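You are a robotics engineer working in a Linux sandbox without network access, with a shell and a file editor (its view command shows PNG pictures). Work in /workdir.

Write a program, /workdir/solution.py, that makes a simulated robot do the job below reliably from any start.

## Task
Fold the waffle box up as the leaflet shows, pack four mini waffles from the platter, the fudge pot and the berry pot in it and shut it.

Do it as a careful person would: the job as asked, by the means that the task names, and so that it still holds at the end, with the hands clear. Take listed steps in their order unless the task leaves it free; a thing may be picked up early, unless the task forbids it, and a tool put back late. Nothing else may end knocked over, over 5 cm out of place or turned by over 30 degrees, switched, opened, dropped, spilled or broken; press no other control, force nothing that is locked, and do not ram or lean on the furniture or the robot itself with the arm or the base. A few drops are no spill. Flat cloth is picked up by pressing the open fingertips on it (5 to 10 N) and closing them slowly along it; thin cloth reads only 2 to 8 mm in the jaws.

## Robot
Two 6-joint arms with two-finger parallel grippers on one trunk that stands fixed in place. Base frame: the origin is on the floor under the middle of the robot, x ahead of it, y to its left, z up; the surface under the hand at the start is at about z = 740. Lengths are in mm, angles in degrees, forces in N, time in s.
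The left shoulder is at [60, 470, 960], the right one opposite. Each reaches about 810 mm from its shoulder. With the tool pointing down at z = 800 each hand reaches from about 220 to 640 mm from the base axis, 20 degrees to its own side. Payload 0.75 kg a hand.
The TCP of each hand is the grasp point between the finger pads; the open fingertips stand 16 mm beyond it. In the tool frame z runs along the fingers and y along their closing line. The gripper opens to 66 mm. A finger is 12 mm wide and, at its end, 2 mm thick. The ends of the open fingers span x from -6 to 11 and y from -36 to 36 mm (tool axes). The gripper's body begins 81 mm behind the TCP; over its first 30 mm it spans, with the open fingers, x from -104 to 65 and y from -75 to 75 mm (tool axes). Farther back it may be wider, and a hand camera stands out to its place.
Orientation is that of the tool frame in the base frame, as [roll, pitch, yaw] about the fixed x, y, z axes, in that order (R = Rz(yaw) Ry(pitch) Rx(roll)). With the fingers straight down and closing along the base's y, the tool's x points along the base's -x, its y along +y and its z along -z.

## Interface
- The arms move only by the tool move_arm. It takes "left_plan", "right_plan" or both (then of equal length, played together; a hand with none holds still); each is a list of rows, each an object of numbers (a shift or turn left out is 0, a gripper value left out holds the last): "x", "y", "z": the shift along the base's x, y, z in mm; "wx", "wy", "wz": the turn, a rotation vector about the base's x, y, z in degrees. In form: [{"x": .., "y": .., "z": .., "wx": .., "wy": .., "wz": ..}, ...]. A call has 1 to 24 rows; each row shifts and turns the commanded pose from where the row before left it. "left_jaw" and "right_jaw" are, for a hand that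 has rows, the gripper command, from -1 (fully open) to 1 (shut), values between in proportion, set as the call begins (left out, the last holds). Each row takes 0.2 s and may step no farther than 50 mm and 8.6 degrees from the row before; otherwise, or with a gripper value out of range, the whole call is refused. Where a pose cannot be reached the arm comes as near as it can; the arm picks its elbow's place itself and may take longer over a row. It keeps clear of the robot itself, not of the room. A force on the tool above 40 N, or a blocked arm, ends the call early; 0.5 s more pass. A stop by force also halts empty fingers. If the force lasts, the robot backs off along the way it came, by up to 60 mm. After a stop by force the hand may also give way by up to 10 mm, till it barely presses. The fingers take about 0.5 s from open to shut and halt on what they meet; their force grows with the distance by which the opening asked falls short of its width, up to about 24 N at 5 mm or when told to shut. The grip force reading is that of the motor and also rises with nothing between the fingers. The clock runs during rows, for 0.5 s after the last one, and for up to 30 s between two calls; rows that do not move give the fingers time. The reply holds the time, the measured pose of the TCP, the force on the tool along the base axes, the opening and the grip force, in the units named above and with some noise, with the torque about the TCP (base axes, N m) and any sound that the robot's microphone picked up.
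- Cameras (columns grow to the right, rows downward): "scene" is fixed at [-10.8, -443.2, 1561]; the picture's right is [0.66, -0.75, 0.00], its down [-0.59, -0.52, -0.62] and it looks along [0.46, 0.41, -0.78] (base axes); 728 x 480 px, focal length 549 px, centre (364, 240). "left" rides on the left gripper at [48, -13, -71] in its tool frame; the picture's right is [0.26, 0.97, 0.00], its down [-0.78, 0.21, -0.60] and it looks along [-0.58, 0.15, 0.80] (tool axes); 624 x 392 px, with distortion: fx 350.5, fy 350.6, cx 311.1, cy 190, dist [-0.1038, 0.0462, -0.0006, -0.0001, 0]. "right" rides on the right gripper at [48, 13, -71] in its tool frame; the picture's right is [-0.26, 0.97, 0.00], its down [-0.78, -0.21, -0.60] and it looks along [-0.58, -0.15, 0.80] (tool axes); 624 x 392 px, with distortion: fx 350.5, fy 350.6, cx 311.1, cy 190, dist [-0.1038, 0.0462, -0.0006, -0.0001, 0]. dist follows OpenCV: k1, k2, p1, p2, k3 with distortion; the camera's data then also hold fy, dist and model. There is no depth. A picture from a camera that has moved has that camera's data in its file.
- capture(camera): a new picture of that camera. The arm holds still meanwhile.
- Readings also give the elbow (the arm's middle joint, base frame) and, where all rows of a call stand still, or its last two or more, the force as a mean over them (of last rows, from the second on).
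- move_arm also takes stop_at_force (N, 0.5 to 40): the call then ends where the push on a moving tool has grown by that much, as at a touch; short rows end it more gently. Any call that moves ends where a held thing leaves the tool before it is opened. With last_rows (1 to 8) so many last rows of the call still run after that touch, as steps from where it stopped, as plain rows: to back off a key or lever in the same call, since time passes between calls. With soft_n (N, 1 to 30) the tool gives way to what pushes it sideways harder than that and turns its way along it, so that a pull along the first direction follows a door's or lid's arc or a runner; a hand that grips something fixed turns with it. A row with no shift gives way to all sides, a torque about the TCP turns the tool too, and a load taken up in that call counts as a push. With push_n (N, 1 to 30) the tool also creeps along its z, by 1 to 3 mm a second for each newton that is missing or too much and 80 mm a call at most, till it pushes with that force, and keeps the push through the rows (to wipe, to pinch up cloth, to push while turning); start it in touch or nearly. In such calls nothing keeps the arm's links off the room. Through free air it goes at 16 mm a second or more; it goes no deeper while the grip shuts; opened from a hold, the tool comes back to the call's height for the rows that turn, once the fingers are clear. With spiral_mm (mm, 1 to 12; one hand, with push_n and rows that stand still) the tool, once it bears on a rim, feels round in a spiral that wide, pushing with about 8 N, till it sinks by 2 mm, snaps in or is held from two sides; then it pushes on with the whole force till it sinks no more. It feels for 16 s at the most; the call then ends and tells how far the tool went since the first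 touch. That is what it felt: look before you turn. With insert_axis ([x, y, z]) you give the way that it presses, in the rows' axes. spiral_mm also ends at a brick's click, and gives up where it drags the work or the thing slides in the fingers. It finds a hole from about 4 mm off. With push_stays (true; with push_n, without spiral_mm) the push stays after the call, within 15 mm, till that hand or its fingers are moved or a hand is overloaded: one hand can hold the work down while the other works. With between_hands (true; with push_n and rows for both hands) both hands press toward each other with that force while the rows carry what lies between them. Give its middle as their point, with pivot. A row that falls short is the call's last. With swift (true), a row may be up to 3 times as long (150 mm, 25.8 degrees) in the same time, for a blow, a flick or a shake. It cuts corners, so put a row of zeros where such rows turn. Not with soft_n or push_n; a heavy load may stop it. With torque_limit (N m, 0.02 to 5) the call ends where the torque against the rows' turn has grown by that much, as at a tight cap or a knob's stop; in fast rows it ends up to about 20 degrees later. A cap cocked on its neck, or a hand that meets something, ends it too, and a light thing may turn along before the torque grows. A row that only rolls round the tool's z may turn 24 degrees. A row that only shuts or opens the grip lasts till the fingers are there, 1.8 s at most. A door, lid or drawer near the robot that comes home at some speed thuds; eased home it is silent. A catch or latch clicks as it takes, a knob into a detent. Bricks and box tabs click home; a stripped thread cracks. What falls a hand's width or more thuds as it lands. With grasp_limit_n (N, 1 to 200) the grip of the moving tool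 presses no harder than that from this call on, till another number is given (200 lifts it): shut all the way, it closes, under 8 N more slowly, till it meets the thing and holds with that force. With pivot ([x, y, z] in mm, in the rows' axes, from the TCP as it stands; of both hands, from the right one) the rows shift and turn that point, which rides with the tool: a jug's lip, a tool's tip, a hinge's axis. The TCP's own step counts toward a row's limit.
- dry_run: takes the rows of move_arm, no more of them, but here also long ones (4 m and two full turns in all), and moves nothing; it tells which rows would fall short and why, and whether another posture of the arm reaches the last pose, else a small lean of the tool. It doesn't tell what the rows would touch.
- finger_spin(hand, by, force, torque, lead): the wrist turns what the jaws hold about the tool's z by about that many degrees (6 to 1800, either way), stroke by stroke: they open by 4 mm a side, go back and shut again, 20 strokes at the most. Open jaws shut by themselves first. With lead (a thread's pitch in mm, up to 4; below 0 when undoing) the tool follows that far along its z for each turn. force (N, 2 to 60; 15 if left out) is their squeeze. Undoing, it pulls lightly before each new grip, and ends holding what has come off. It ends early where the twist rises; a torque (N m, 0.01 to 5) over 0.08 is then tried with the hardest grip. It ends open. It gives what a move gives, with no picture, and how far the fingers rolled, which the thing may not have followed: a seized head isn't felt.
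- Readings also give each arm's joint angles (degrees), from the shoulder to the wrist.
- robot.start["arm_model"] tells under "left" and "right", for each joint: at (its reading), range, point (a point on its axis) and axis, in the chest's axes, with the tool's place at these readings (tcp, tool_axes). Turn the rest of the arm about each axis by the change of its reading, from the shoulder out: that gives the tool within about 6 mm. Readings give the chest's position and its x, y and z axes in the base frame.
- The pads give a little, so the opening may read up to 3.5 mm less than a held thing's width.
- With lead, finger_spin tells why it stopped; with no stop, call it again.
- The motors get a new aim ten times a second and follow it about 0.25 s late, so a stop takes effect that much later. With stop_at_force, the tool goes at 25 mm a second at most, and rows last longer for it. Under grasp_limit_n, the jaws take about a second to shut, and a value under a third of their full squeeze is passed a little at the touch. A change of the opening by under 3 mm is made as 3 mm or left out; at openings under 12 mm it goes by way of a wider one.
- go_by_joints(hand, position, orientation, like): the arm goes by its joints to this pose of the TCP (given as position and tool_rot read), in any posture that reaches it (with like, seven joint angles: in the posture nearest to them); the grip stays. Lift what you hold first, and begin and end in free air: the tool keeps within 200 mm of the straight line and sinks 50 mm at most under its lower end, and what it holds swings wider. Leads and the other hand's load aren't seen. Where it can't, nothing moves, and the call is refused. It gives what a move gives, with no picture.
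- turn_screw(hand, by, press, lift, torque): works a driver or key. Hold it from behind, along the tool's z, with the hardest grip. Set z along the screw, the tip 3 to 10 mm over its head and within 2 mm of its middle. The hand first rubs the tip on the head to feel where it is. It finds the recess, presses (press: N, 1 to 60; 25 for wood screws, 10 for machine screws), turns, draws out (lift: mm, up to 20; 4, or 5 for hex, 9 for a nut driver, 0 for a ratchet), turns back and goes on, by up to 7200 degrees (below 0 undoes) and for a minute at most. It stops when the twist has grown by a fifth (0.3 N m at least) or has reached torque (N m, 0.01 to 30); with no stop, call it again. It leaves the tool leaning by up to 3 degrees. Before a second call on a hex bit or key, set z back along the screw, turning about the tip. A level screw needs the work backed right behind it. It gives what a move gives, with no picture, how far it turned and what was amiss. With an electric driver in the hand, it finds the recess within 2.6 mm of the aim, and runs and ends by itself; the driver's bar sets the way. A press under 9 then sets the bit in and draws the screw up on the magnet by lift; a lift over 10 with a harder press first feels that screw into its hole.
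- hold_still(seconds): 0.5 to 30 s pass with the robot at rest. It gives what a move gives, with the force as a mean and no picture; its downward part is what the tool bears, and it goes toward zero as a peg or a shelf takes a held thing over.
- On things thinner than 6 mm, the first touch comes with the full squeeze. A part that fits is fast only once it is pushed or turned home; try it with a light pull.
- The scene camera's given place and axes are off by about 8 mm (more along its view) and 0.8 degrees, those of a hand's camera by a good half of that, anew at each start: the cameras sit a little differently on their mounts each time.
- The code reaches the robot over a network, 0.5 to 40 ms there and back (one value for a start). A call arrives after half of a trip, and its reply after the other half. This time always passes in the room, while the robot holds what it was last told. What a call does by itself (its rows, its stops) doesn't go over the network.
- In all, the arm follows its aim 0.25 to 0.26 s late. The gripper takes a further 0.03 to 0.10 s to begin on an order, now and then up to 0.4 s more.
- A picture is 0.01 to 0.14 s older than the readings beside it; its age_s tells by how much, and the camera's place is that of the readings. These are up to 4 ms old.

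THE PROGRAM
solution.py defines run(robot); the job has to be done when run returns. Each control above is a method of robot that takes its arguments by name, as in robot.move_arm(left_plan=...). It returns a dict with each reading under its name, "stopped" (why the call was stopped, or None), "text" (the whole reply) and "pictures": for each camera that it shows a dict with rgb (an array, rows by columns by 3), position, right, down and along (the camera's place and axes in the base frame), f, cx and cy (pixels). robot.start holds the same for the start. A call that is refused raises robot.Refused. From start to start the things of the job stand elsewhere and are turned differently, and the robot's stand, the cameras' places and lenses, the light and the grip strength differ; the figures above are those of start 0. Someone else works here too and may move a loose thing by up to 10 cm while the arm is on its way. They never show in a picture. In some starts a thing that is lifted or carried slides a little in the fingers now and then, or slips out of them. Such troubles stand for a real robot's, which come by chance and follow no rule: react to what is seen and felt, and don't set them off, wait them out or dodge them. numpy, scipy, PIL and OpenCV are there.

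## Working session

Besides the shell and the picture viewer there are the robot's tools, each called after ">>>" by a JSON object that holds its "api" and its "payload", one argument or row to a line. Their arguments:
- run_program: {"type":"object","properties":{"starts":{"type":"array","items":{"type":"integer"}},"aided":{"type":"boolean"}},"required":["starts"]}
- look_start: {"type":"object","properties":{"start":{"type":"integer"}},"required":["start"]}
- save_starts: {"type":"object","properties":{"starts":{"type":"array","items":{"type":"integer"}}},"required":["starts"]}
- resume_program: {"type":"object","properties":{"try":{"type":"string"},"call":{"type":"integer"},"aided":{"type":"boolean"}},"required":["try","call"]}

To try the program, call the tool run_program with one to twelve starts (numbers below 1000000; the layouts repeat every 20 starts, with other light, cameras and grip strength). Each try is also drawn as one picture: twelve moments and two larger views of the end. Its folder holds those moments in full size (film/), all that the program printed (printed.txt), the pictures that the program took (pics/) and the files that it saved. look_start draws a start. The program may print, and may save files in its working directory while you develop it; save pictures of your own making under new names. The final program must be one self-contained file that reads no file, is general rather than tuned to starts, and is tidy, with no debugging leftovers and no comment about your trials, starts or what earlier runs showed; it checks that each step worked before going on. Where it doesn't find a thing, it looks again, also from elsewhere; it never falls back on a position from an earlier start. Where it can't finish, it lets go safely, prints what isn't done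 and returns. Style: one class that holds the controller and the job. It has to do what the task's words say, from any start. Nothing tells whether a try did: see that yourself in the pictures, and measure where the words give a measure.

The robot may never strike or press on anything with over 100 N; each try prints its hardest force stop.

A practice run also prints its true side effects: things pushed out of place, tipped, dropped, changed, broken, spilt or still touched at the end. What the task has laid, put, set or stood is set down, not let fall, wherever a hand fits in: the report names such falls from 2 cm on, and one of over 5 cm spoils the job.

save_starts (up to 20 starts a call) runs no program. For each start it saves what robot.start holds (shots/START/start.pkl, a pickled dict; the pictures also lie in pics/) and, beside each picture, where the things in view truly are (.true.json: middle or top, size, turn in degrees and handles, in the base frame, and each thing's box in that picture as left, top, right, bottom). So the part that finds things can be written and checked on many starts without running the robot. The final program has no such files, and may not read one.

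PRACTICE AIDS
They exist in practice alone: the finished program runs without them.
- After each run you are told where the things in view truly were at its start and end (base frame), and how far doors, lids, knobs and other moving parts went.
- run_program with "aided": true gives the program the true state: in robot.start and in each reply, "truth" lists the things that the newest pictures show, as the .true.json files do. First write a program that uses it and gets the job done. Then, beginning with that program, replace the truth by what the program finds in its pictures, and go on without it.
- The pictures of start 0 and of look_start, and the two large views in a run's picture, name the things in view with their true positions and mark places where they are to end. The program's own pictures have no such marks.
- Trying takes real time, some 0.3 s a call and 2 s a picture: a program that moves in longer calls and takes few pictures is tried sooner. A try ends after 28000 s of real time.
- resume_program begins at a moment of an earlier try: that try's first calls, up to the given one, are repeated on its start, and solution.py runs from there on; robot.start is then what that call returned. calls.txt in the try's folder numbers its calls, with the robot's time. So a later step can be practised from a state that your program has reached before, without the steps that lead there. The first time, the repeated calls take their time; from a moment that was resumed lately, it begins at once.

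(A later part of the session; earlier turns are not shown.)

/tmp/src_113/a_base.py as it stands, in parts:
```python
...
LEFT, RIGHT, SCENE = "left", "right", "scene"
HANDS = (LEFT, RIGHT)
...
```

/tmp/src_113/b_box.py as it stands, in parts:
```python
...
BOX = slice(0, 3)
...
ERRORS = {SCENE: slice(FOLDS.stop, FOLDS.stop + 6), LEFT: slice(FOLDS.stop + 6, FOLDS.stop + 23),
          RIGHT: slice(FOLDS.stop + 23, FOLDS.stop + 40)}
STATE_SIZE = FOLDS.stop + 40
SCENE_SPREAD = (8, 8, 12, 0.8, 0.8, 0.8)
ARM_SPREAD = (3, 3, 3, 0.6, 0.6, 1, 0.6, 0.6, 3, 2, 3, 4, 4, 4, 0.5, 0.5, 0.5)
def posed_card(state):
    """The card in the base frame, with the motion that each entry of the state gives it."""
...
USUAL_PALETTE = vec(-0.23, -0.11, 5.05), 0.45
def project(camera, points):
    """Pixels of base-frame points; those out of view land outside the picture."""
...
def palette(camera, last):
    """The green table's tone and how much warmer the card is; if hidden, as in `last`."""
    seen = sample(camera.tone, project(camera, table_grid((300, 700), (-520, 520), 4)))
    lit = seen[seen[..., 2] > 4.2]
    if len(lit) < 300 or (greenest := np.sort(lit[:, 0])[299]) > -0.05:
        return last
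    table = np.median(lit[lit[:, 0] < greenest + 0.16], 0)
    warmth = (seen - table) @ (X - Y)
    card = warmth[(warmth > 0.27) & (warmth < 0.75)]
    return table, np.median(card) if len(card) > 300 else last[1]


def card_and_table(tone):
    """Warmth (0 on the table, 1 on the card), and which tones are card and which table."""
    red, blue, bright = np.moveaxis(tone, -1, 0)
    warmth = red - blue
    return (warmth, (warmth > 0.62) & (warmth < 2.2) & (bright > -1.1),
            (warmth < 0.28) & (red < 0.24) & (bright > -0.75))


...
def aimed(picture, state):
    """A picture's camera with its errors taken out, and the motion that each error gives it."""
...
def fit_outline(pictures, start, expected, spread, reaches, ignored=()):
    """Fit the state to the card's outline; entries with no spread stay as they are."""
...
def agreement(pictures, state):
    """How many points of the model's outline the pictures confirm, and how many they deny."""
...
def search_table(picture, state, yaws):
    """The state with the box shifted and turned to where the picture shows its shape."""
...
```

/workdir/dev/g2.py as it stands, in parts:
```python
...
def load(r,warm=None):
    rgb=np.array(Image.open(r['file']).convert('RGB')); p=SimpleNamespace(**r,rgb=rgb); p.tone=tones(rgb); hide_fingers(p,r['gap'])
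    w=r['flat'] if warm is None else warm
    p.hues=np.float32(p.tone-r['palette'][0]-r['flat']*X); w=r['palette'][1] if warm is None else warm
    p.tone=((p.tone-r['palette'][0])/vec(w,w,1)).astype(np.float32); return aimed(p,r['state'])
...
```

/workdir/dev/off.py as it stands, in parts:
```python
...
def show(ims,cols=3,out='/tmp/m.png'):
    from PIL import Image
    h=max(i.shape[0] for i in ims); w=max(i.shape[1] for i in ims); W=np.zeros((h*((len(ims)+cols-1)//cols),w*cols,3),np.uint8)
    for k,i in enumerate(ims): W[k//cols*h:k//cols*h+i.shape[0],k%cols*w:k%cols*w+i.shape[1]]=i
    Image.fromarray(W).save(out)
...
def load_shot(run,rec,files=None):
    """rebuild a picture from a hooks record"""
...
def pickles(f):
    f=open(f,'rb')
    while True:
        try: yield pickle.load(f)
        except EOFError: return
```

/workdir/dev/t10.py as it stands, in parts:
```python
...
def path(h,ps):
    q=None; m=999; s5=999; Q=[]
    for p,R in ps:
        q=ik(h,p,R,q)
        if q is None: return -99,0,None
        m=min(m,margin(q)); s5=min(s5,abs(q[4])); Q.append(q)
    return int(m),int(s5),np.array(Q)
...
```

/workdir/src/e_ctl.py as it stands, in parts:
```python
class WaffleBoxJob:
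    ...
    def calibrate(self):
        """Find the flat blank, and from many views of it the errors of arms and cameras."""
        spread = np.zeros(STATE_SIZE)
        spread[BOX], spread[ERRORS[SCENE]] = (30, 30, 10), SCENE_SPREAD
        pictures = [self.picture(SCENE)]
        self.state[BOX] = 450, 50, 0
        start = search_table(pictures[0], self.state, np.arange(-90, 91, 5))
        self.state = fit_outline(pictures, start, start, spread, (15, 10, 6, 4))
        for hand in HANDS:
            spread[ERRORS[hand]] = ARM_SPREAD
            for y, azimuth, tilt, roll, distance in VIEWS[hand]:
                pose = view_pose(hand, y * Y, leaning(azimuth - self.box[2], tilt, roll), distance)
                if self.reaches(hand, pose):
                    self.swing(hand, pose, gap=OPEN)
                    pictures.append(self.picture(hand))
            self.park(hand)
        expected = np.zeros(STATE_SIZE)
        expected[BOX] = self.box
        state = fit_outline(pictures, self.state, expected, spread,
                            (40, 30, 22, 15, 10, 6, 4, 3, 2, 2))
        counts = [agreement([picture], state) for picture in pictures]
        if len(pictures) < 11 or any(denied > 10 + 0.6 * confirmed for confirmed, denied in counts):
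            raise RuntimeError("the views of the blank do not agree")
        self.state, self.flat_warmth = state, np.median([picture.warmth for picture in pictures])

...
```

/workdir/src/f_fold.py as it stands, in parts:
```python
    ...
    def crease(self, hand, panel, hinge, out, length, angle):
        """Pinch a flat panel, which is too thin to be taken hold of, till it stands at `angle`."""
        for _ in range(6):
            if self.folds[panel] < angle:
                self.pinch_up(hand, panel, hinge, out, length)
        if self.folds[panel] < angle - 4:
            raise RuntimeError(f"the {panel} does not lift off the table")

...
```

>>> {"api": "run_program", "payload": {
  "starts": [119,120,114,102,121],
  "aided": true
}}

```text
start 119: the program ran to its end; ended at 235 s after 154 calls; force stops 0; side effects: wx box is still touched; picture: runs/116_start119/film.png
truly, at the start (base frame, mm): waffle box middle [451.0, 22.0, 741.0], turned -5.0 degrees; mini waffle middle [465.0, -320.0, 758.0], turned -80.0 degrees; waffle box inside top [451.0, 23.0, 743.0], turned -5.0 degrees; mini waffle middle [379.0, -331.0, 758.0], turned -86.0 degrees; mini waffle middle [455.0, -237.0, 758.0], turned -85.0 degrees; mini waffle middle [369.0, -247.0, 758.0], turned -81.0 degrees; fudge pot middle [540.0, -227.0, 764.0], turned -74.0 degrees; berry pot middle [550.0, -310.0, 764.0], turned -94.0 degrees; waffle box left side middle [334.0, 31.0, 741.0], turned to 0.0 degrees (shut 90.0, open 0.0); waffle box left front ear middle [325.0, -91.0, 741.0], turned to -0.0 degrees (shut 90.0, open 0.0); waffle box left back ear middle [344.0, 153.0, 741.0], turned to 0.0 degrees (shut 90.0, open 0.0); waffle box front wall middle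 [441.0, -100.0, 741.0], turned to -0.0 degrees (shut 90.0, open 0.0); waffle box back wall middle [461.0, 144.0, 741.0], turned to -0.0 degrees (shut 90.0, open 0.0); waffle box wall top middle [439.0, -129.0, 741.0], turned to -0.0 degrees (shut 90.0, open 0.0); platter middle [459.0, -279.0, 744.0], turned -83.0 degrees; waffle box inner wall middle [437.0, -157.0, 741.0], turned to 0.0 degrees (shut 90.0, open 0.0)
truly, at the end (base frame, mm): waffle box middle [366.0, 50.0, 741.0], turned -7.0 degrees; mini waffle middle [465.0, -320.0, 758.0], turned -80.0 degrees; waffle box inside top [366.0, 51.0, 743.0], turned -7.0 degrees; mini waffle middle [379.0, -331.0, 758.0], turned -86.0 degrees; mini waffle middle [455.0, -237.0, 758.0], turned -85.0 degrees; mini waffle middle [369.0, -247.0, 758.0], turned -81.0 degrees; fudge pot middle [540.0, -227.0, 764.0], turned -74.0 degrees; berry pot middle [550.0, -310.0, 764.0], turned -94.0 degrees; waffle box inner wall middle [346.0, -126.0, 754.0], turned to 25.1 degrees (shut 90.0, open 0.0); waffle box back wall middle [380.0, 171.0, 741.0], turned to 0.1 degrees (shut 90.0, open 0.0); waffle box wall top middle [348.0, -101.0, 742.0], turned to 3.6 degrees (shut 90.0, open 0.0); waffle box front wall middle [352.0, -72.0, 741.0], turned to -0.0 degrees (shut 90.0, open 0.0); waffle box left back ear middle [267.0, 184.0, 754.0], turned to 0.2 degrees (shut 90.0, open 0.0); waffle box right back ear middle [493.0, 157.0, 754.0], turned to 0.2 degrees (shut 90.0, open 0.0); waffle box left side middle [253.0, 63.0, 754.0], turned to 29.9 degrees (shut 90.0, open 0.0); waffle box right side middle [479.0, 37.0, 754.0], turned to 28.2 degrees (shut 90.0, open 0.0)
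truly, parts that move: waffle box left side turns from 90 (shut) to 0 (open) degrees: 0 at the start, 0 to 56 on the way, 29.9 at the end; waffle box left front ear turns from 90 (shut) to 0 (open) degrees: -0 at the start, -0 to 0.1 on the way, 0 at the end; waffle box left back ear turns from 90 (shut) to 0 (open) degrees: 0 at the start, 0 to 0.3 on the way, 0.2 at the end; waffle box front wall turns from 90 (shut) to 0 (open) degrees: -0 at the start, -0.2 to 0.5 on the way, -0 at the end; waffle box back wall turns from 90 (shut) to 0 (open) degrees: -0 at the start, -0.1 to 0.2 on the way, 0.1 at the end; waffle box wall top turns from 90 (shut) to 0 (open) degrees: -0 at the start, -0 to 15.3 on the way, 3.6 at the end; waffle box inner wall turns from 90 (shut) to 0 (open) degrees: 0 at the start, -0.2 to 47.9 on the way, 25.1 at the end; waffle box left lid wing turns from 90 (shut) to 0 (open) degrees: 0 at the start, 0 to 0.2 on the way, 0.2 at the end

start 120: the program ran to its end; ended at 314 s after 197 calls; force stops 0; side effects: wx box is still touched; picture: runs/116_start120/film.png
truly, at the start (base frame, mm): waffle box middle [478.0, 57.0, 741.0], turned 1.0 degrees; mini waffle middle [482.0, -252.0, 758.0], turned -79.0 degrees; waffle box inside top [478.0, 59.0, 743.0], turned 1.0 degrees; mini waffle middle [417.0, -353.0, 758.0], turned -80.0 degrees; mini waffle middle [501.0, -334.0, 758.0], turned -74.0 degrees; mini waffle middle [398.0, -272.0, 758.0], turned -75.0 degrees; fudge pot middle [566.0, -233.0, 764.0], turned -68.0 degrees; berry pot middle [585.0, -315.0, 764.0], turned -88.0 degrees; platter middle [490.0, -293.0, 744.0], turned -77.0 degrees; waffle box left side middle [361.0, 55.0, 741.0],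 turned to 0.0 degrees (shut 90.0, open 0.0); waffle box left front ear middle [363.0, -67.0, 741.0], turned to -0.0 degrees (shut 90.0, open 0.0); waffle box inner wall middle [481.0, -123.0, 741.0], turned to 0.0 degrees (shut 90.0, open 0.0); waffle box left back ear middle [359.0, 177.0, 741.0], turned to 0.0 degrees (shut 90.0, open 0.0); waffle box wall top middle [480.0, -94.0, 741.0], turned to -0.0 degrees (shut 90.0, open 0.0); waffle box front wall middle [480.0, -65.0, 741.0], turned to -0.0 degrees (shut 90.0, open 0.0); waffle box back wall middle [476.0, 179.0, 741.0], turned to -0.0 degrees (shut 90.0, open 0.0)
truly, at the end (base frame, mm): waffle box middle [365.0, 57.0, 741.0], turned -5.0 degrees; mini waffle middle [482.0, -252.0, 758.0], turned -79.0 degrees; waffle box inside top [365.0, 59.0, 743.0], turned -5.0 degrees; mini waffle middle [417.0, -353.0, 758.0], turned -80.0 degrees; mini waffle middle [501.0, -334.0, 758.0], turned -74.0 degrees; mini waffle middle [398.0, -272.0, 758.0], turned -75.0 degrees; fudge pot middle [566.0, -233.0, 764.0], turned -68.0 degrees; berry pot middle [585.0, -315.0, 764.0], turned -88.0 degrees; waffle box inner wall middle [348.0, -118.0, 755.0], turned to 25.6 degrees (shut 90.0, open 0.0); waffle box back wall middle [377.0, 179.0, 741.0], turned to 0.1 degrees (shut 90.0, open 0.0); waffle box wall top middle [351.0, -93.0, 742.0], turned to 5.3 degrees (shut 90.0, open 0.0); waffle box front wall middle [354.0, -64.0, 741.0], turned to -0.0 degrees (shut 90.0, open 0.0); waffle box right back ear middle [489.0, 168.0, 756.0], turned to 0.1 degrees (shut 90.0, open 0.0); waffle box right side middle [477.0, 47.0, 756.0], turned to 34.5 degrees (shut 90.0, open 0.0); waffle box right front ear middle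 [466.0, -75.0, 756.0], turned to 0.0 degrees (shut 90.0, open 0.0); waffle box left back ear middle [264.0, 189.0, 755.0], turned to 0.3 degrees (shut 90.0, open 0.0)
truly, parts that move: waffle box left side turns from 90 (shut) to 0 (open) degrees: 0 at the start, 0 to 57.4 on the way, 31 at the end; waffle box left front ear turns from 90 (shut) to 0 (open) degrees: -0 at the start, -0 to -0 on the way, 0 at the end; waffle box inner wall turns from 90 (shut) to 0 (open) degrees: 0 at the start, -0.1 to 48.9 on the way, 25.6 at the end; waffle box left back ear turns from 90 (shut) to 0 (open) degrees: 0 at the start, 0 to 0.4 on the way, 0.3 at the end; waffle box wall top turns from 90 (shut) to 0 (open) degrees: -0 at the start, -0 to 17.4 on the way, 5.3 at the end; waffle box front wall turns from 90 (shut) to 0 (open) degrees: -0 at the start, -0.2 to 0.5 on the way, -0 at the end; waffle box back wall turns from 90 (shut) to 0 (open) degrees: -0 at the start, -0.1 to 0.3 on the way, 0.1 at the end; waffle box left lid wing turns from 90 (shut) to 0 (open) degrees: 0 at the start, 0 to 0.3 on the way, 0.2 at the end

start 114: the program ran to its end; ended at 25 s after 18 calls; force stops 0; side effects: none; picture: runs/116_start114/film.png
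truly, at the start (base frame, mm): waffle box middle [436.0, 101.0, 741.0], turned -7.0 degrees; mini waffle middle [437.0, -352.0, 758.0], turned -81.0 degrees; waffle box inside top [437.0, 102.0, 743.0], turned -7.0 degrees; mini waffle middle [521.0, -334.0, 758.0], turned -75.0 degrees; mini waffle middle [419.0, -270.0, 758.0], turned -76.0 degrees; mini waffle middle [503.0, -252.0, 758.0], turned -80.0 degrees; fudge pot middle [587.0, -234.0, 764.0], turned -69.0 degrees; berry pot middle [605.0, -316.0, 764.0], turned -89.0 degrees; waffle box left front ear middle [306.0, -7.0, 741.0], turned to -0.0 degrees (shut 90.0, open 0.0); waffle box left side middle [320.0, 115.0, 741.0], turned to 0.0 degrees (shut 90.0, open 0.0); waffle box front wall middle [422.0, -21.0, 741.0], turned to -0.0 degrees (shut 90.0, open 0.0); waffle box wall top middle [418.0, -49.0, 741.0], turned to -0.0 degrees (shut 90.0, open 0.0); waffle box inner wall middle [415.0, -78.0, 741.0], turned to 0.0 degrees (shut 90.0, open 0.0); platter middle [511.0, -293.0, 744.0], turned -78.0 degrees; waffle box right front ear middle [538.0, -35.0, 741.0], turned to -0.0 degrees (shut 90.0, open 0.0); waffle box left back ear middle [335.0, 236.0, 741.0], turned to 0.0 degrees (shut 90.0, open 0.0)
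truly, at the end (base frame, mm): waffle box middle [380.0, 70.0, 742.0], turned -2.0 degrees; mini waffle middle [437.0, -352.0, 758.0], turned -81.0 degrees; waffle box inside top [380.0, 72.0, 743.0], turned -2.0 degrees; mini waffle middle [521.0, -334.0, 758.0], turned -75.0 degrees; mini waffle middle [419.0, -270.0, 758.0], turned -76.0 degrees; mini waffle middle [503.0, -252.0, 758.0], turned -80.0 degrees; fudge pot middle [587.0, -234.0, 764.0], turned -69.0 degrees; berry pot middle [605.0, -316.0, 764.0], turned -89.0 degrees; waffle box left back ear middle [269.0, 196.0, 742.0], turned to 0.0 degrees (shut 90.0, open 0.0); waffle box left side middle [263.0, 75.0, 742.0], turned to 0.1 degrees (shut 90.0, open 0.0); waffle box back wall middle [386.0, 192.0, 742.0], turned to -0.0 degrees (shut 90.0, open 0.0); waffle box left lid wing middle [283.0, 317.0, 742.0], turned to 0.1 degrees (shut 90.0, open 0.0); waffle box left front ear middle [258.0, -48.0, 742.0], turned to 0.0 degrees (shut 90.0, open 0.0); waffle box lid middle [390.0, 309.0, 741.0], turned to 0.0 degrees (shut 90.0, open 0.0); waffle box front wall middle [375.0, -52.0, 741.0], turned to 0.0 degrees (shut 90.0, open 0.0); waffle box right back ear middle [502.0, 187.0, 742.0], turned to 0.0 degrees (shut 90.0, open 0.0)
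truly, parts that move: waffle box left front ear turns from 90 (shut) to 0 (open) degrees: -0 at the start, -0 to -0 on the way, 0 at the end; waffle box left side turns from 90 (shut) to 0 (open) degrees: 0 at the start, 0 to 0.1 on the way, 0.1 at the end; waffle box front wall turns from 90 (shut) to 0 (open) degrees: -0 at the start, -0 to -0 on the way, 0 at the end; waffle box wall top turns from 90 (shut) to 0 (open) degrees: -0 at the start, -0 to 0.1 on the way, 0.1 at the end; waffle box inner wall turns from 90 (shut) to 0 (open) degrees: 0 at the start, 0 to 0 on the way, 0 at the end; waffle box right front ear turns from 90 (shut) to 0 (open) degrees: -0 at the start, -0 to -0 on the way, -0 at the end; waffle box left back ear turns from 90 (shut) to 0 (open) degrees: 0 at the start, 0 to 0 on the way, 0 at the end; waffle box left lid wing turns from 90 (shut) to 0 (open) degrees: 0 at the start, 0 to 0.1 on the way, 0.1 at the end

start 102: the program ran to its end; ended at 258 s after 166 calls; force stops 0; side effects: wx box is still touched; picture: runs/116_start102/film.png
truly, at the start (base frame, mm): waffle box middle [441.0, 104.0, 741.0], turned -8.0 degrees; mini waffle middle [466.0, -248.0, 758.0], turned -94.0 degrees; waffle box inside top [441.0, 106.0, 743.0], turned -8.0 degrees; mini waffle middle [378.0, -329.0, 758.0], turned -95.0 degrees; mini waffle middle [464.0, -332.0, 758.0], turned -89.0 degrees; mini waffle middle [381.0, -245.0, 758.0], turned -90.0 degrees; fudge pot middle [552.0, -251.0, 764.0], turned -83.0 degrees; berry pot middle [550.0, -335.0, 764.0], turned -103.0 degrees; platter middle [464.0, -290.0, 744.0], turned -92.0 degrees; waffle box left front ear middle [307.0, 0.0, 741.0], turned to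 -0.0 degrees (shut 90.0, open 0.0); waffle box left side middle [325.0, 121.0, 741.0], turned to 0.0 degrees (shut 90.0, open 0.0); waffle box front wall middle [423.0, -17.0, 741.0], turned to -0.0 degrees (shut 90.0, open 0.0); waffle box wall top middle [419.0, -45.0, 741.0], turned to -0.0 degrees (shut 90.0, open 0.0); waffle box inner wall middle [415.0, -74.0, 741.0], turned to 0.0 degrees (shut 90.0, open 0.0); waffle box left back ear middle [342.0, 241.0, 741.0], turned to 0.0 degrees (shut 90.0, open 0.0); waffle box right front ear middle [539.0, -34.0, 741.0], turned to -0.0 degrees (shut 90.0, open 0.0)
truly, at the end (base frame, mm): waffle box middle [364.0, 52.0, 741.0], turned -8.0 degrees; mini waffle middle [466.0, -248.0, 758.0], turned -94.0 degrees; waffle box inside top [364.0, 54.0, 743.0], turned -8.0 degrees; mini waffle middle [378.0, -329.0, 758.0], turned -95.0 degrees; mini waffle middle [464.0, -332.0, 758.0], turned -89.0 degrees; mini waffle middle [381.0, -245.0, 758.0], turned -90.0 degrees; fudge pot middle [552.0, -251.0, 764.0], turned -83.0 degrees; berry pot middle [550.0, -335.0, 764.0], turned -103.0 degrees; waffle box inner wall middle [341.0, -122.0, 756.0], turned to 26.5 degrees (shut 90.0, open 0.0); waffle box back wall middle [380.0, 173.0, 741.0], turned to 0.1 degrees (shut 90.0, open 0.0); waffle box wall top middle [344.0, -98.0, 742.0], turned to 6.3 degrees (shut 90.0, open 0.0); waffle box front wall middle [348.0, -69.0, 741.0], turned to -0.0 degrees (shut 90.0, open 0.0); waffle box right back ear middle [491.0, 158.0, 757.0], turned to 0.1 degrees (shut 90.0, open 0.0); waffle box left back ear middle [268.0, 188.0, 755.0], turned to 0.2 degrees (shut 90.0, open 0.0); waffle box right front ear middle [459.0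, -84.0, 757.0], turned to -0.0 degrees (shut 90.0, open 0.0); waffle box right side middle [475.0, 37.0, 757.0], turned to 37.1 degrees (shut 90.0, open 0.0)
truly, parts that move: waffle box left front ear turns from 90 (shut) to 0 (open) degrees: -0 at the start, -0 to -0 on the way, 0 at the end; waffle box left side turns from 90 (shut) to 0 (open) degrees: 0 at the start, 0 to 57.3 on the way, 30.9 at the end; waffle box front wall turns from 90 (shut) to 0 (open) degrees: -0 at the start, -0.2 to 1.6 on the way, -0 at the end; waffle box wall top turns from 90 (shut) to 0 (open) degrees: -0 at the start, -0 to 18.1 on the way, 6.3 at the end; waffle box inner wall turns from 90 (shut) to 0 (open) degrees: 0 at the start, 0 to 50.2 on the way, 26.5 at the end; waffle box left back ear turns from 90 (shut) to 0 (open) degrees: 0 at the start, 0 to 0.2 on the way, 0.2 at the end; waffle box right front ear turns from 90 (shut) to 0 (open) degrees: -0 at the start, -0 to -0 on the way, -0 at the end; waffle box left lid wing turns from 90 (shut) to 0 (open) degrees: 0 at the start, 0 to 0.1 on the way, 0.1 at the end

start 121: the program ran to its end; ended at 238 s after 150 calls; force stops 0; side effects: wx box is still touched; picture: runs/116_start121/film.png
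truly, at the start (base frame, mm): waffle box middle [486.0, 53.0, 741.0], turned -7.0 degrees; mini waffle middle [416.0, -368.0, 758.0], turned -79.0 degrees; waffle box inside top [486.0, 55.0, 743.0], turned -7.0 degrees; mini waffle middle [479.0, -266.0, 758.0], turned -78.0 degrees; mini waffle middle [499.0, -348.0, 758.0], turned -73.0 degrees; mini waffle middle [395.0, -287.0, 758.0], turned -74.0 degrees; fudge pot middle [562.0, -245.0, 764.0], turned -67.0 degrees; berry pot middle [582.0, -327.0, 764.0], turned -87.0 degrees; waffle box left front ear middle [355.0, -55.0, 741.0], turned to -0.0 degrees (shut 90.0, open 0.0); waffle box left side middle [369.0, 66.0, 741.0], turned to 0.0 degrees (shut 90.0, open 0.0); waffle box front wall middle [472.0, -69.0, 741.0], turned to -0.0 degrees (shut 90.0, open 0.0); waffle box wall top middle [468.0, -97.0, 741.0], turned to -0.0 degrees (shut 90.0, open 0.0); waffle box left back ear middle [383.0, 187.0, 741.0], turned to 0.0 degrees (shut 90.0, open 0.0); platter middle [488.0, -307.0, 744.0], turned -76.0 degrees; waffle box inner wall middle [465.0, -126.0, 741.0], turned to 0.0 degrees (shut 90.0, open 0.0); waffle box back wall middle [500.0, 174.0, 741.0], turned to -0.0 degrees (shut 90.0, open 0.0)
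truly, at the end (base frame, mm): waffle box middle [372.0, 53.0, 741.0], turned -6.0 degrees; mini waffle middle [416.0, -368.0, 758.0], turned -79.0 degrees; waffle box inside top [372.0, 55.0, 743.0], turned -6.0 degrees; mini waffle middle [479.0, -266.0, 758.0], turned -78.0 degrees; mini waffle middle [499.0, -348.0, 758.0], turned -73.0 degrees; mini waffle middle [395.0, -287.0, 758.0], turned -74.0 degrees; fudge pot middle [562.0, -245.0, 764.0], turned -67.0 degrees; berry pot middle [582.0, -327.0, 764.0], turned -87.0 degrees; waffle box inner wall middle [352.0, -123.0, 754.0], turned to 23.5 degrees (shut 90.0, open 0.0); waffle box back wall middle [385.0, 175.0, 741.0], turned to 0.1 degrees (shut 90.0, open 0.0); waffle box wall top middle [355.0, -97.0, 742.0], turned to 4.3 degrees (shut 90.0, open 0.0); waffle box front wall middle [358.0, -69.0, 741.0], turned to -0.0 degrees (shut 90.0, open 0.0); waffle box right back ear middle [496.0, 162.0, 757.0], turned to 0.1 degrees (shut 90.0, open 0.0); waffle box right side middle [483.0, 41.0, 757.0], turned to 36.7 degrees (shut 90.0, open 0.0); waffle box right front ear middle [470.0, -81.0, 757.0], turned to -0.0 degrees (shut 90.0, open 0.0); waffle box left back ear middle [273.0, 186.0, 757.0], turned to 0.1 degrees (shut 90.0, open 0.0)
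truly, parts that move: waffle box left front ear turns from 90 (shut) to 0 (open) degrees: -0 at the start, -0 to -0 on the way, 0 at the end; waffle box left side turns from 90 (shut) to 0 (open) degrees: 0 at the start, 0 to 66.8 on the way, 36.7 at the end; waffle box front wall turns from 90 (shut) to 0 (open) degrees: -0 at the start, -0.2 to 0.7 on the way, -0 at the end; waffle box wall top turns from 90 (shut) to 0 (open) degrees: -0 at the start, -0 to 16.4 on the way, 4.3 at the end; waffle box left back ear turns from 90 (shut) to 0 (open) degrees: 0 at the start, 0 to 0.1 on the way, 0.1 at the end; waffle box inner wall turns from 90 (shut) to 0 (open) degrees: 0 at the start, -0.1 to 45.7 on the way, 23.5 at the end; waffle box back wall turns from 90 (shut) to 0 (open) degrees: -0 at the start, -0.1 to 0.3 on the way, 0.1 at the end; waffle box left lid wing turns from 90 (shut) to 0 (open) degrees: 0 at the start, 0 to 0.2 on the way, 0.2 at the end
```

```bash
cd /workdir; tail -n 60 runs/116_*/pinch.txt; grep "STOP\|SHORT" runs/116_*/log.txt | cut -c1-200
```

```text
==> runs/116_start102/pinch.txt <==
near max 15 g48/0 rest 15 moved [ 9.5 -0.6  0.3]
near max 57 g47/5 rest 31 moved [ 4.4 -0.4  0.3]
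far  max 11 g48/0 rest 12 moved [-6.1  0.6  0.5]
far  max 48 g49/2 rest 23 moved [-8.9  0.2  0.3]
far  max 67 g43/0 rest 37 moved [-6.7 -0.4 -0.2]
wall max 16 g55/5 rest 12 moved [0.3 0.2 0.1]
wall max 4 g52/0 rest 16 moved [0.2 0.4 0.1]
wall max 18 g51/0 rest 28 moved [ 0.1  0.7 -0. ]

==> runs/116_start114/pinch.txt <==
ERR the box is not seen as it should be

==> runs/116_start119/pinch.txt <==
near max 12 g48/0 rest 12 moved [ 7.2 -0.6 -0.1]
near max 56 g49/3 rest 30 moved [4.2 0.  0.1]
far  max 4 g48/0 rest 5 moved [-5.9  0.9  0.5]
far  max 11 g48/0 rest 12 moved [-7.5 -0.6  0.7]
far  max 54 g49/1 rest 28 moved [-7.8 -0.6  0.7]
wall max 14 g53/0 rest 12 moved [0.2 0.5 0. ]
wall max 15 g52/0 rest 25 moved [ 0.2  0.7 -0.1]

==> runs/116_start120/pinch.txt <==
near max 16 g47/0 rest 16 moved [ 9.9 -2.5  0.3]
near max 57 g46/5 rest 32 moved [ 8.7 -2.3  0.3]
far  max 4 g51/0 rest 5 moved [-4.1 -0.7  0.4]
far  max 43 g50/2 rest 20 moved [-5.8 -0.2  0.8]
far  max 63 g45/1 rest 36 moved [-6.4  0.4 -0.2]
wall max 16 g55/4 rest 13 moved [-0.1  0.4  0.1]
wall max 3 g50/0 rest 15 moved [0.1 0.4 0. ]
wall max 3 g50/0 rest 17 moved [-0.1  0.1 -0. ]
wall max 4 g52/0 rest 17 moved [0.1 0.2 0. ]
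wall max 17 g51/0 rest 28 moved [-0.1  0.2 -0. ]

==> runs/116_start121/pinch.txt <==
near max 44 g53/4 rest 20 moved [ 5.2 -1.3  0.2]
near max 67 g46/3 rest 36 moved [ 8.3 -1.5  0.4]
far  max 6 g48/0 rest 6 moved [-6.4 -1.   0.3]
far  max 46 g51/2 rest 22 moved [-5.9 -0.6  0.5]
far  max 66 g44/0 rest 38 moved [-3.8  1.   0.4]
wall max 14 g55/8 rest 13 moved [0.4 0.2 0. ]
wall max 16 g52/0 rest 25 moved [ 0.2  0.4 -0. ]
```

```bash
cd /workdir && cat runs/116_start114/log.txt | cut -c1-200; head -5 runs/115_start114/log.txt | cut -c1-200; for r in 112_start100 112_start102 113_start118 113_start121; do sed -n '/== 5/,/== 6/p' runs/$r/log.txt | grep -o 'top=[0-9/-]*\|in=[0-9/-]*\|look' | tr '\n' ' '; echo; done; grep -A8 'pinch_up' runs/116_start119/trace.txt | grep -v look | sed -n '24,50p' | cut -c1-130
```

```text
  #5 t9 look  (442 106 -6) d(5.9 4.5 0.7|0) 235:4 
  #15 t23 look l (386 74 -2) d(6.4 4.0 0.2|0) 257:4 
  #18 t25 look l (386 74 -2) d(6.4 4.0 0.2|0) 195:86 195:85 
  #5 t9 look  (442 106 -6) d(5.9 4.5 0.7|0) 237:4 
  #15 t23 look l (386 73 -2) d(5.8 4.2 0.2|0) 255:5 
  #18 t25 look l (386 73 -2) d(5.9 4.4 0.2|0) 211:4 
  #42 t45 look l (378 75 -1) d(5.8 4.6 0.6|0) F=5/5 196:6 
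  #45 t48 look l (378 75 -1) d(5.8 4.7 0.6|0) 226:4 
look look look top=13/13 look top=22/23 look top=54/52 
look look top=3/3 look top=7/17 in=11/0 look top=13/28 in=16/0 look top=45/58 in=18/6 
look look top=3/3 look top=9/8 look top=18/18 look look look top=28/28 look top=56/55 
look look top=3/2 look top=14/12 look look top=24/24 look top=57/41 
    #50 approach:1016 l 155.0,72.8,72.3 89.0,72.2,72.5 g 66.0 0 F 4,-3,0 lag -3,-2,3
    #53 pinch_up:1164 l 151.0,69.1,5.2 85.0,68.7,8.0 g 66.0 0 F -5,5,2 lag -2,1,1
    #54 pinch_up:1165 l 151.6,68.8,6.2 85.7,68.8,9.0 g 66.0 0 F 7,-5,-3 lag -2,1,-0
    #55 pinch_up:1165 l 149.1,70.5,5.1 83.1,70.5,7.9 g 66.0 0 F 9,-6,-2 lag 0,-1,1
    #56 pinch_up:1165 l 147.7,69.8,4.9 81.7,69.8,7.8 g 66.0 0 F -5,3,0 lag 1,0,1
    #57 pinch_up:1165 l 147.7,69.3,6.7 81.8,69.3,9.8 g 66.0 0 F -8,5,1 lag 1,1,-1
    #58 pinch_up:1166 l 151.9,67.3,2.8 86.0,67.4,5.3 g 66.0 0 F -3,1,1 lag -3,3,-3
    #59 pinch_up:1167 l 151.0,68.4,-1.3 85.1,68.4,1.6 g 66.0 0 F -5,1,19 lag -2,2,1
    #60 pinch_up:1169 l 143.0,68.7,-0.8 85.6,68.6,1.5 g 57.4 10 F 10,-6,10 lag -1,1,1
    #61 pinch_up:1171 l 141.1,69.5,-1.2 84.1,69.2,1.3 g 57.0 10 F 16,-6,25 lag -1,1,2
    #62 pinch_up:1172 l 120.7,70.2,31.2 82.0,70.0,2.8 g 48.0 0 F 3,-2,10 lag 5,-0,3
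    #65 pinch_up:1176 l 130.0,69.1,32.5 83.8,69.3,6.7 g 53.0 0 F -1,1,-2 lag -1,1,-3
    #66 pinch_up:1178 l 150.9,70.2,43.0 84.9,70.0,43.3 g 66.0 0 F -0,0,-2 lag -2,-0,2
    #69 pinch_up:1164 l 152.2,67.2,9.5 86.3,67.0,11.8 g 66.0 0 F -0,-0,2 lag -3,3,-3
    #70 pinch_up:1165 l 147.5,70.7,3.5 81.6,70.4,7.1 g 66.0 0 F -4,2,2 lag 2,-1,2
    #71 pinch_up:1165 l 147.8,70.7,2.5 81.8,70.4,6.1 g 66.0 0 F 5,-4,-3 lag 1,-1,3
    #72 pinch_up:1165 l 148.4,69.1,6.8 82.5,69.0,9.9 g 66.0 0 F 5,-3,-3 lag 1,1,-1
    #73 pinch_up:1165 l 149.3,68.4,6.6 83.3,68.3,9.4 g 66.0 0 F 2,-1,0 lag -0,2,-1
    #74 pinch_up:1166 l 149.2,69.8,1.7 83.2,69.7,4.5 g 66.0 0 F 2,-1,2 lag -0,0,-2
    #75 pinch_up:1167 l 149.1,71.1,-1.5 83.1,71.1,1.2 g 66.0 0 F -6,3,21 lag 0,-1,2
    #76 pinch_up:1169 l 143.3,71.0,-0.5 84.5,71.0,1.5 g 58.9 8 F 8,-6,11 lag -1,-1,1
    #77 pinch_up:1171 l 142.3,71.1,-1.5 83.5,71.0,1.2 g 58.9 8 F 3,4,25 lag -0,-1,2
    #78 pinch_up:1172 l 124.0,71.8,31.4 85.4,71.5,2.8 g 48.0 0 F 4,-2,9 lag 2,-2,4
    #81 pinch_up:1176 l 129.9,72.0,32.0 83.6,72.2,6.2 g 53.0 0 F -1,-0,-2 lag -0,-2,-2
    #82 pinch_up:1178 l 149.1,70.7,44.2 83.1,70.6,44.5 g 66.0 0 F -0,0,-3 lag 0,-1,1
    #85 pinch_up:1164 l 150.3,68.5,7.2 84.3,68.7,9.8 g 66.0 0 F 1,-1,2 lag -1,1,-1
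    #86 pinch_up:1165 l 148.8,70.5,5.0 82.9,70.2,8.1 g 66.0 0 F 7,-4,-3 lag 0,-0,1
```

```bash
cd /workdir
cd dev && cat > g12.py <<'E'
from off import *
def marks(p,state):
    cam=aimed(p,state); card=posed_card(state); im=p.rgb.copy()
    w,c,t=card_and_table(p.tone); im2=np.uint8(np.dstack([c,t,np.isnan(w)])*160)
    for u in project(cam,card.rim):
        if abs(u).max()<3000:
            for i in (im,im2): cv2.circle(i,tuple(int(v) for v in u*8),8,(255,255,255),-1,cv2.LINE_AA,3)
    return im,im2
if __name__=='__main__':
    run='116_start114'; R=list(pickles(f'/workdir/runs/{run}/shots.pkl')); ims=[]
    for r in R[-2:]:
        p=load_shot(run,r); print(r['n'],r['name'],r['palette'],agreement([p],r['state'])); ims+=marks(p,r['state'])
    show(ims,2)
    for f in sorted(glob.glob('/workdir/runs/113_start114/cal*.pkl')):
        C=pickle.load(open(f,'rb')); print(f[-10:],len(C),' '.join('%s%.2f/%.2f'%(r['name'][0],r['palette'][0][0],r['palette'][1]) for r in C))
E
python3 g12.py; grep "cal \|ERR" ../runs/113_start114/log.txt | cut -c1-260 | head -8
```

```text
17 scene (array([-0.25, -0.11,  4.97], dtype=float32), np.float64(0.4728319048881531)) (np.float64(195.50569583404013), np.float64(2.2471520829799507))
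18 left (array([ 0.09, -0.25,  5.19], dtype=float32), np.float64(0.4603511244058609)) (np.float64(0.0), np.float64(84.0))
cal123.pkl 15 s-0.26/0.46 l-0.18/0.43 l-0.23/0.44 l-0.22/0.46 l-0.23/0.48 l-0.25/0.50 l-0.21/0.47 l-0.22/0.44 r-0.12/0.42 r-0.15/0.43 r-0.14/0.46 r-0.22/0.50 r-0.21/0.51 r-0.16/0.48 r-0.21/0.51
cal166.pkl 15 s-0.26/0.46 l-0.18/0.43 l-0.23/0.44 l-0.22/0.46 l-0.24/0.48 l-0.25/0.50 l-0.21/0.46 l-0.22/0.43 r-0.12/0.42 r-0.15/0.43 r-0.15/0.46 r-0.21/0.49 r-0.21/0.50 r-0.16/0.49 r-0.21/0.51
/cal37.pkl 15 s-0.26/0.47 l-0.18/0.43 l-0.23/0.44 l-0.22/0.46 l-0.24/0.48 l-0.25/0.50 l-0.21/0.46 l-0.22/0.43 r-0.11/0.40 r-0.15/0.43 r-0.15/0.46 r-0.22/0.49 r-0.20/0.50 r-0.16/0.49 r-0.22/0.51
/cal80.pkl 15 s-0.26/0.46 l-0.18/0.43 l-0.23/0.44 l-0.22/0.46 l-0.24/0.48 l-0.25/0.50 l-0.22/0.47 l-0.22/0.43 r-0.12/0.43 r-0.15/0.43 r-0.14/0.46 r-0.22/0.50 r-0.21/0.50 r-0.16/0.48 r-0.21/0.51
  cal d(-0.3 10.2 0.6|0) [0. 0. 0. 0. 0. 0. 0. 0. 0. 0. 0. 0. 0. 0. 0. 0. 0.] [0. 0. 0. 0. 0. 0. 0. 0. 0. 0. 0. 0. 0. 0. 0. 0. 0.] [ 0.7  1.3 -1.2 -0.9  0.3  0.1]
ERR calibrate:1790 calibrate:998 the views of the blank do not agree
  cal d(-0.6 5.0 0.7|0) [0. 0. 0. 0. 0. 0. 0. 0. 0. 0. 0. 0. 0. 0. 0. 0. 0.] [0. 0. 0. 0. 0. 0. 0. 0. 0. 0. 0. 0. 0. 0. 0. 0. 0.] [ 1.   1.6 -0.1 -1.2  0.3  0.1]
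ERR calibrate:1790 calibrate:998 the views of the blank do not agree
  cal d(-1.8 5.8 0.7|0) [0. 0. 0. 0. 0. 0. 0. 0. 0. 0. 0. 0. 0. 0. 0. 0. 0.] [0. 0. 0. 0. 0. 0. 0. 0. 0. 0. 0. 0. 0. 0. 0. 0. 0.] [ 1.4  1.5  0.2 -1.1  0.4  0.1]
ERR calibrate:1790 calibrate:998 the views of the blank do not agree
  cal d(5.9 4.5 0.7|0) [-0.4  4.8 -1.3 -0.3  0.6 -1.4 -0.3 -0.6  2.7 -0.   2.4  0.8 -2.   0.3 -0.3 -0.1 -0. ] [-0.2 -4.7  1.1  0.1 -0.1 -1.6  0.3 -0.9  6.2 -1.5  3.3 -6.1  0.5  5.7  0.2  0.1  0.1] [ 3.8 -1.2 -1.6 -1.1  0.1  0.1]
ERR pack:1573 pick_up:1824 pick_up:1534 sight:1827 sight:1520 the pot is no longer where it was
```

View /tmp/m.png

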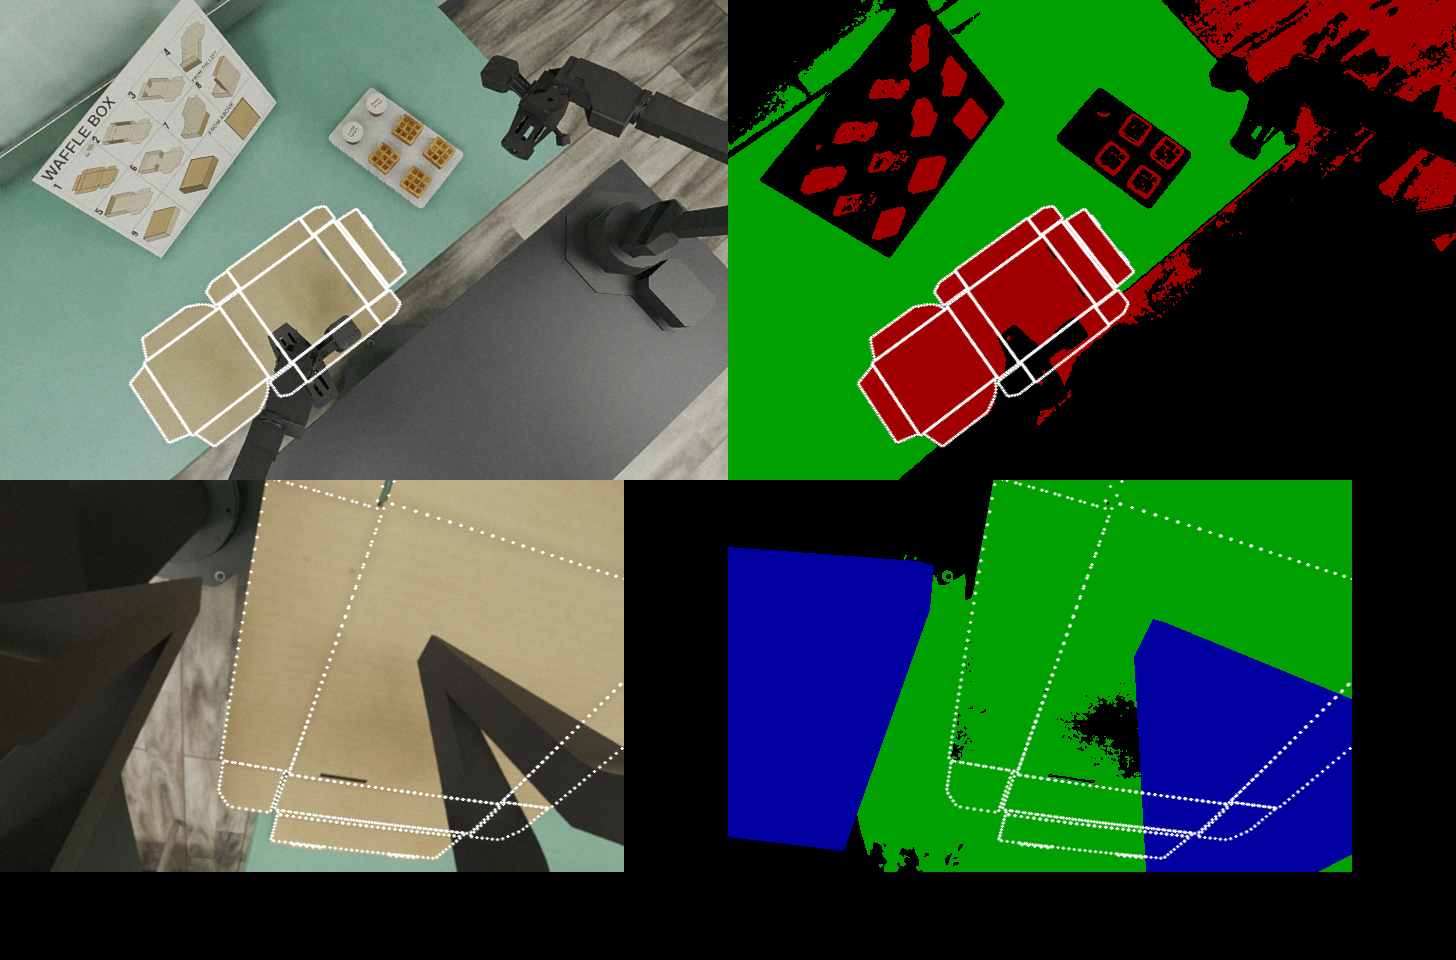

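```bash
cd /workdir/dev && cat > g13.py <<'E'
from g12 import *
def cal(run,f,repal=False):
    C=pickle.load(open(f'/workdir/runs/{run}/{f}','rb')); P=[load_shot(run,r) for r in C]
    state=np.zeros(STATE_SIZE); spread=np.zeros(STATE_SIZE); spread[BOX], spread[ERRORS[SCENE]] = (30, 30, 10), SCENE_SPREAD
    state[BOX]=450,50,0; start=search_table(P[0],state,np.arange(-90,91,5)); state=fit_outline(P[:1],start,start,spread,(15,10,6,4))
    for h in HANDS: spread[ERRORS[h]]=ARM_SPREAD
    e=np.zeros(STATE_SIZE); e[BOX]=state[BOX]
    return P,state,e,spread
if __name__=='__main__':
    run='113_start114'
    for f in ('cal166.pkl','cal37.pkl'):
        P,state,e,spread=cal(run,f)
        st=fit_outline(P,state,e,spread,(40, 30, 22, 15, 10, 6, 4, 3, 2, 2))
        c=[agreement([p],st) for p in P]; print(f,' '.join('%d:%d'%x for x in c),'\n',st[ERRORS[RIGHT]])
    k=int(np.argmax([d-0.6*c for c,d in c])); show([*marks(P[k],state)[:1],*marks(P[k],st)],3)
E
python3 g13.py
```

```text
cal166.pkl 287:4 106:6 83:0 149:0 126:4 98:5 108:7 91:0 152:3 222:5 161:3 96:3 37:12 167:2 141:3 
 [-0.17 -4.65  1.09  0.07 -0.06 -1.58  0.32 -0.86  6.25 -1.52  3.33 -6.14  0.51  5.71  0.23  0.12  0.06]
cal37.pkl 274:6 107:7 83:1 147:0 128:3 95:4 107:9 85:1 153:1 218:4 162:2 91:5 7:43 163:6 142:5 
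 [ 0.08 -3.83 -1.19  0.05  0.07 -1.71 -0.34 -0.19  6.29 -1.61  3.29 -5.98  0.23  4.92  0.24  0.15  0.04]
```

View /tmp/m.png

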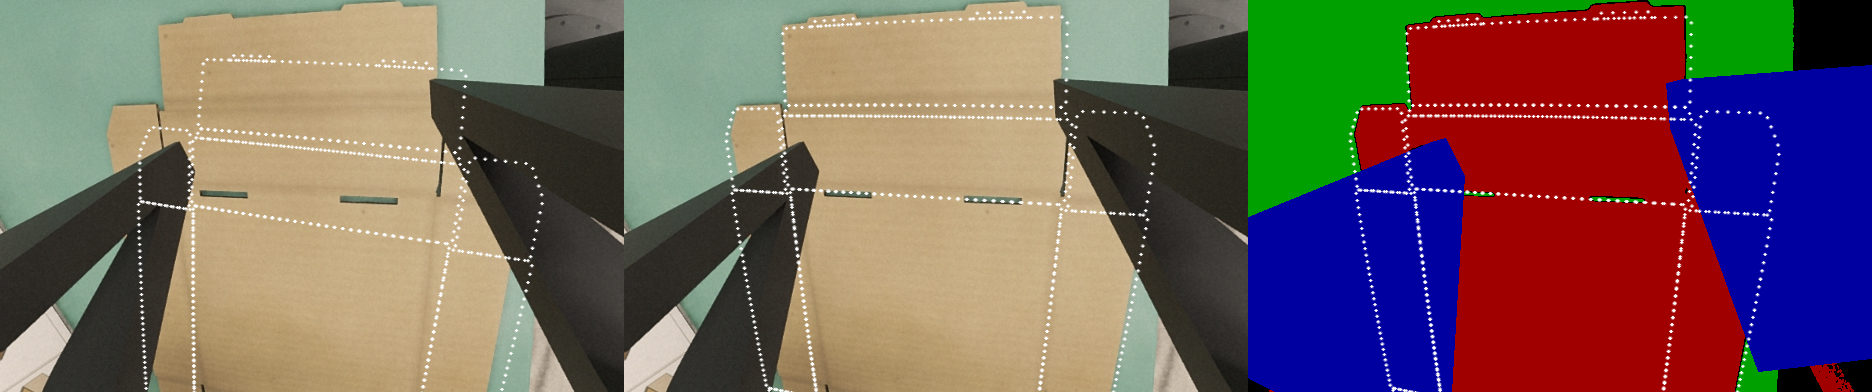

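```bash
cd /workdir/dev && cat > g14.py <<'E'
from g13 import *
run='113_start114'
for f in ('cal37.pkl',):
    P,state,e,spread=cal(run,f)
    st=fit_outline(P,state,e,spread,(40, 30, 22, 15, 10, 6, 4, 3, 2, 2))
    for p in P[8:]: print(p.joints,json.load(open(p.file[:-4]+'.json')).get('age_s'))
    for sched in ((10,10,6,6,4,3,2,2),(20,15,12,10,8,6,5,4,3,2,2)):
        s2=fit_outline(P,st,e,spread,sched); print(' '.join('%d:%d'%agreement([p],s2) for p in P[8:]),s2[ERRORS[RIGHT]])
    sp=np.zeros(STATE_SIZE); sp[ERRORS[RIGHT].start+5:ERRORS[RIGHT].start+11]=1
    s3=fit_outline(P[12:13],st,st,sp,(15,10,6,4,3,2)); print(agreement(P[12:13],s3),(s3-st)[ERRORS[RIGHT]][5:11])
    for sched in ((40,40,30,30,22,22,15,15,10,10,6,6,4,3,2,2),(60,40, 30, 22, 15,12, 10,8, 6,5, 4, 3, 2, 2)):
        s2=fit_outline(P,state,e,spread,sched); print(' '.join('%d:%d'%agreement([p],s2) for p in P[8:]),s2[ERRORS[RIGHT]])
E
python3 g14.py
```

```text
[  25.4   34.4   79.2   21.9   62.8 -114. ] 0.096
[ 22.7  43.5  66.8  29.   90.2 -67.6] 0.093
[ 48.8  25.8  93.7  -8.5  30.9 -75.3] 0.102
[  65.4   48.2   47.5  -40.5   82.5 -104.9] 0.089
[ 61.6  65.5  19.5 -25.7 112.  -44.3] 0.075
[ 70.4  34.7  83.1 -46.6  50.3 -17.8] 0.086
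[55.6 38.  68.  36.3 49.1 42.4] 0.103
154:1 219:4 162:2 93:4 7:44 162:6 142:5 [ 0.07 -3.86 -1.21  0.05  0.05 -1.7  -0.31 -0.21  6.3  -1.61  3.3  -5.98  0.24  4.88  0.24  0.15  0.04]
153:2 218:4 162:2 93:4 7:44 162:5 142:5 [ 0.08 -3.85 -1.36  0.06  0.04 -1.7  -0.33 -0.19  6.3  -1.61  3.3  -6.01  0.21  4.87  0.23  0.16  0.05]
(np.float64(59.56735408443238), np.float64(0.2163229577838071)) [ 0.09 -0.63 -0.47  0.74  0.21  1.45]
154:1 218:4 162:2 92:4 7:43 162:6 142:5 [ 0.08 -3.83 -1.26  0.05  0.06 -1.71 -0.35 -0.18  6.3  -1.61  3.29 -5.97  0.21  4.9   0.24  0.15  0.04]
153:2 219:4 162:2 93:4 7:44 162:5 142:5 [ 0.06 -3.91 -1.22  0.05  0.03 -1.69 -0.3  -0.22  6.3  -1.6   3.31 -6.01  0.23  4.91  0.23  0.15  0.05]
```

```bash
cd /workdir && python3 - <<'E'
def sub(f,a,b,n=1):
    s=open(f).read(); assert s.count(a)==n,(f,a,s.count(a)); open(f,'w').write(s.replace(a,b))
sub('src/b_box.py','lit[lit[:, 0] < greenest + 0.16]','lit[lit[:, 0] < min(greenest + 0.16, -0.04)]')
sub('src/e_ctl.py','''        counts = [agreement([picture], state) for picture in pictures]
        if len(pictures) < 11 or any(denied > 10 + 0.6 * confirmed for confirmed, denied in counts):
''','''        counts = [agreement([picture], state) for picture in pictures]
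        agreeing = sum(denied <= 10 + 0.6 * confirmed for confirmed, denied in counts)
        if agreeing < max(11, len(pictures) - 1):
''')
E
cd dev; cat > g15.py <<'E'
from off import *
import os
runs=sorted(map(os.path.basename,glob.glob('/workdir/runs/113_*')+glob.glob('/workdir/runs/116_*')))[int(sys.argv[1])::2]
for run in runs:
    R=list(pickles(f'/workdir/runs/{run}/shots.pkl')); out=[]; last={}; rng={}
    for r in R:
        if r['name']=='scene' or r['by'] in('pick_up',): continue
        p=load_shot(run,dict(r,palette=(np.zeros(3),1.)))
        t,w=last[r['name']]=palette(p,last.get(r['name'],USUAL_PALETTE)); rng.setdefault(r['name'],[]).append(t)
        d=t-r['palette'][0]
        if abs(d[:2]).max()>0.04: out.append('%d%s %.2f>%.2f'%(r['n'],r['name'][0],r['palette'][0][0],t[0]))
    print(run[-8:],*['%s r%.2f..%.2f b%.2f..%.2f'%(k[0],*np.sort(np.array(v)[:,0])[[0,-1]],*np.sort(np.array(v)[:,1])[[0,-1]]) for k,v in rng.items()],out[:5])
E
(python3 g15.py 0 > /tmp/a.txt & python3 g15.py 1 > /tmp/b.txt; wait); cat /tmp/a.txt /tmp/b.txt
```

```text
start112 l r-0.29..-0.18 b-0.22..-0.11 r r-0.28..-0.18 b-0.19..-0.13 []
start114 l r-0.31..-0.18 b-0.19..-0.09 r r-0.22..-0.12 b-0.14..-0.09 []
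start116 l r-0.26..-0.19 b-0.23..-0.17 r r-0.28..-0.16 b-0.17..-0.10 []
start118 l r-0.32..-0.17 b-0.17..-0.07 r r-0.18..-0.08 b-0.15..-0.10 []
start120 l r-0.27..-0.17 b-0.13..-0.08 r r-0.24..-0.12 b-0.13..-0.08 []
start122 l r-0.31..-0.17 b-0.18..-0.10 r r-0.19..-0.07 b-0.17..-0.13 []
start102 l r-0.28..-0.24 b-0.20..-0.17 r r-0.25..-0.24 b-0.15..-0.14 []
start119 l r-0.30..-0.27 b-0.11..-0.10 r r-0.26..-0.25 b-0.11..-0.11 []
start121 l r-0.19..-0.16 b-0.14..-0.11 r r-0.18..-0.17 b-0.10..-0.09 []
start113 l r-0.29..-0.16 b-0.18..-0.08 r r-0.26..-0.12 b-0.15..-0.09 []
start115 l r-0.34..-0.24 b-0.19..-0.13 r r-0.25..-0.15 b-0.15..-0.10 []
start117 l r-0.25..-0.17 b-0.30..-0.20 r r-0.25..-0.16 b-0.19..-0.14 []
start119 l r-0.33..-0.25 b-0.13..-0.08 r r-0.28..-0.17 b-0.12..-0.08 []
start121 l r-0.28..-0.12 b-0.22..-0.09 r r-0.20..-0.11 b-0.11..-0.07 []
start123 l r-0.31..-0.22 b-0.15..-0.09 r r-0.29..-0.16 b-0.11..-0.07 []
start114 l r-0.23..-0.21 b-0.13..-0.12 ['18l 0.09>-0.21']
start120 l r-0.24..-0.20 b-0.12..-0.10 r r-0.21..-0.20 b-0.13..-0.12 []
```

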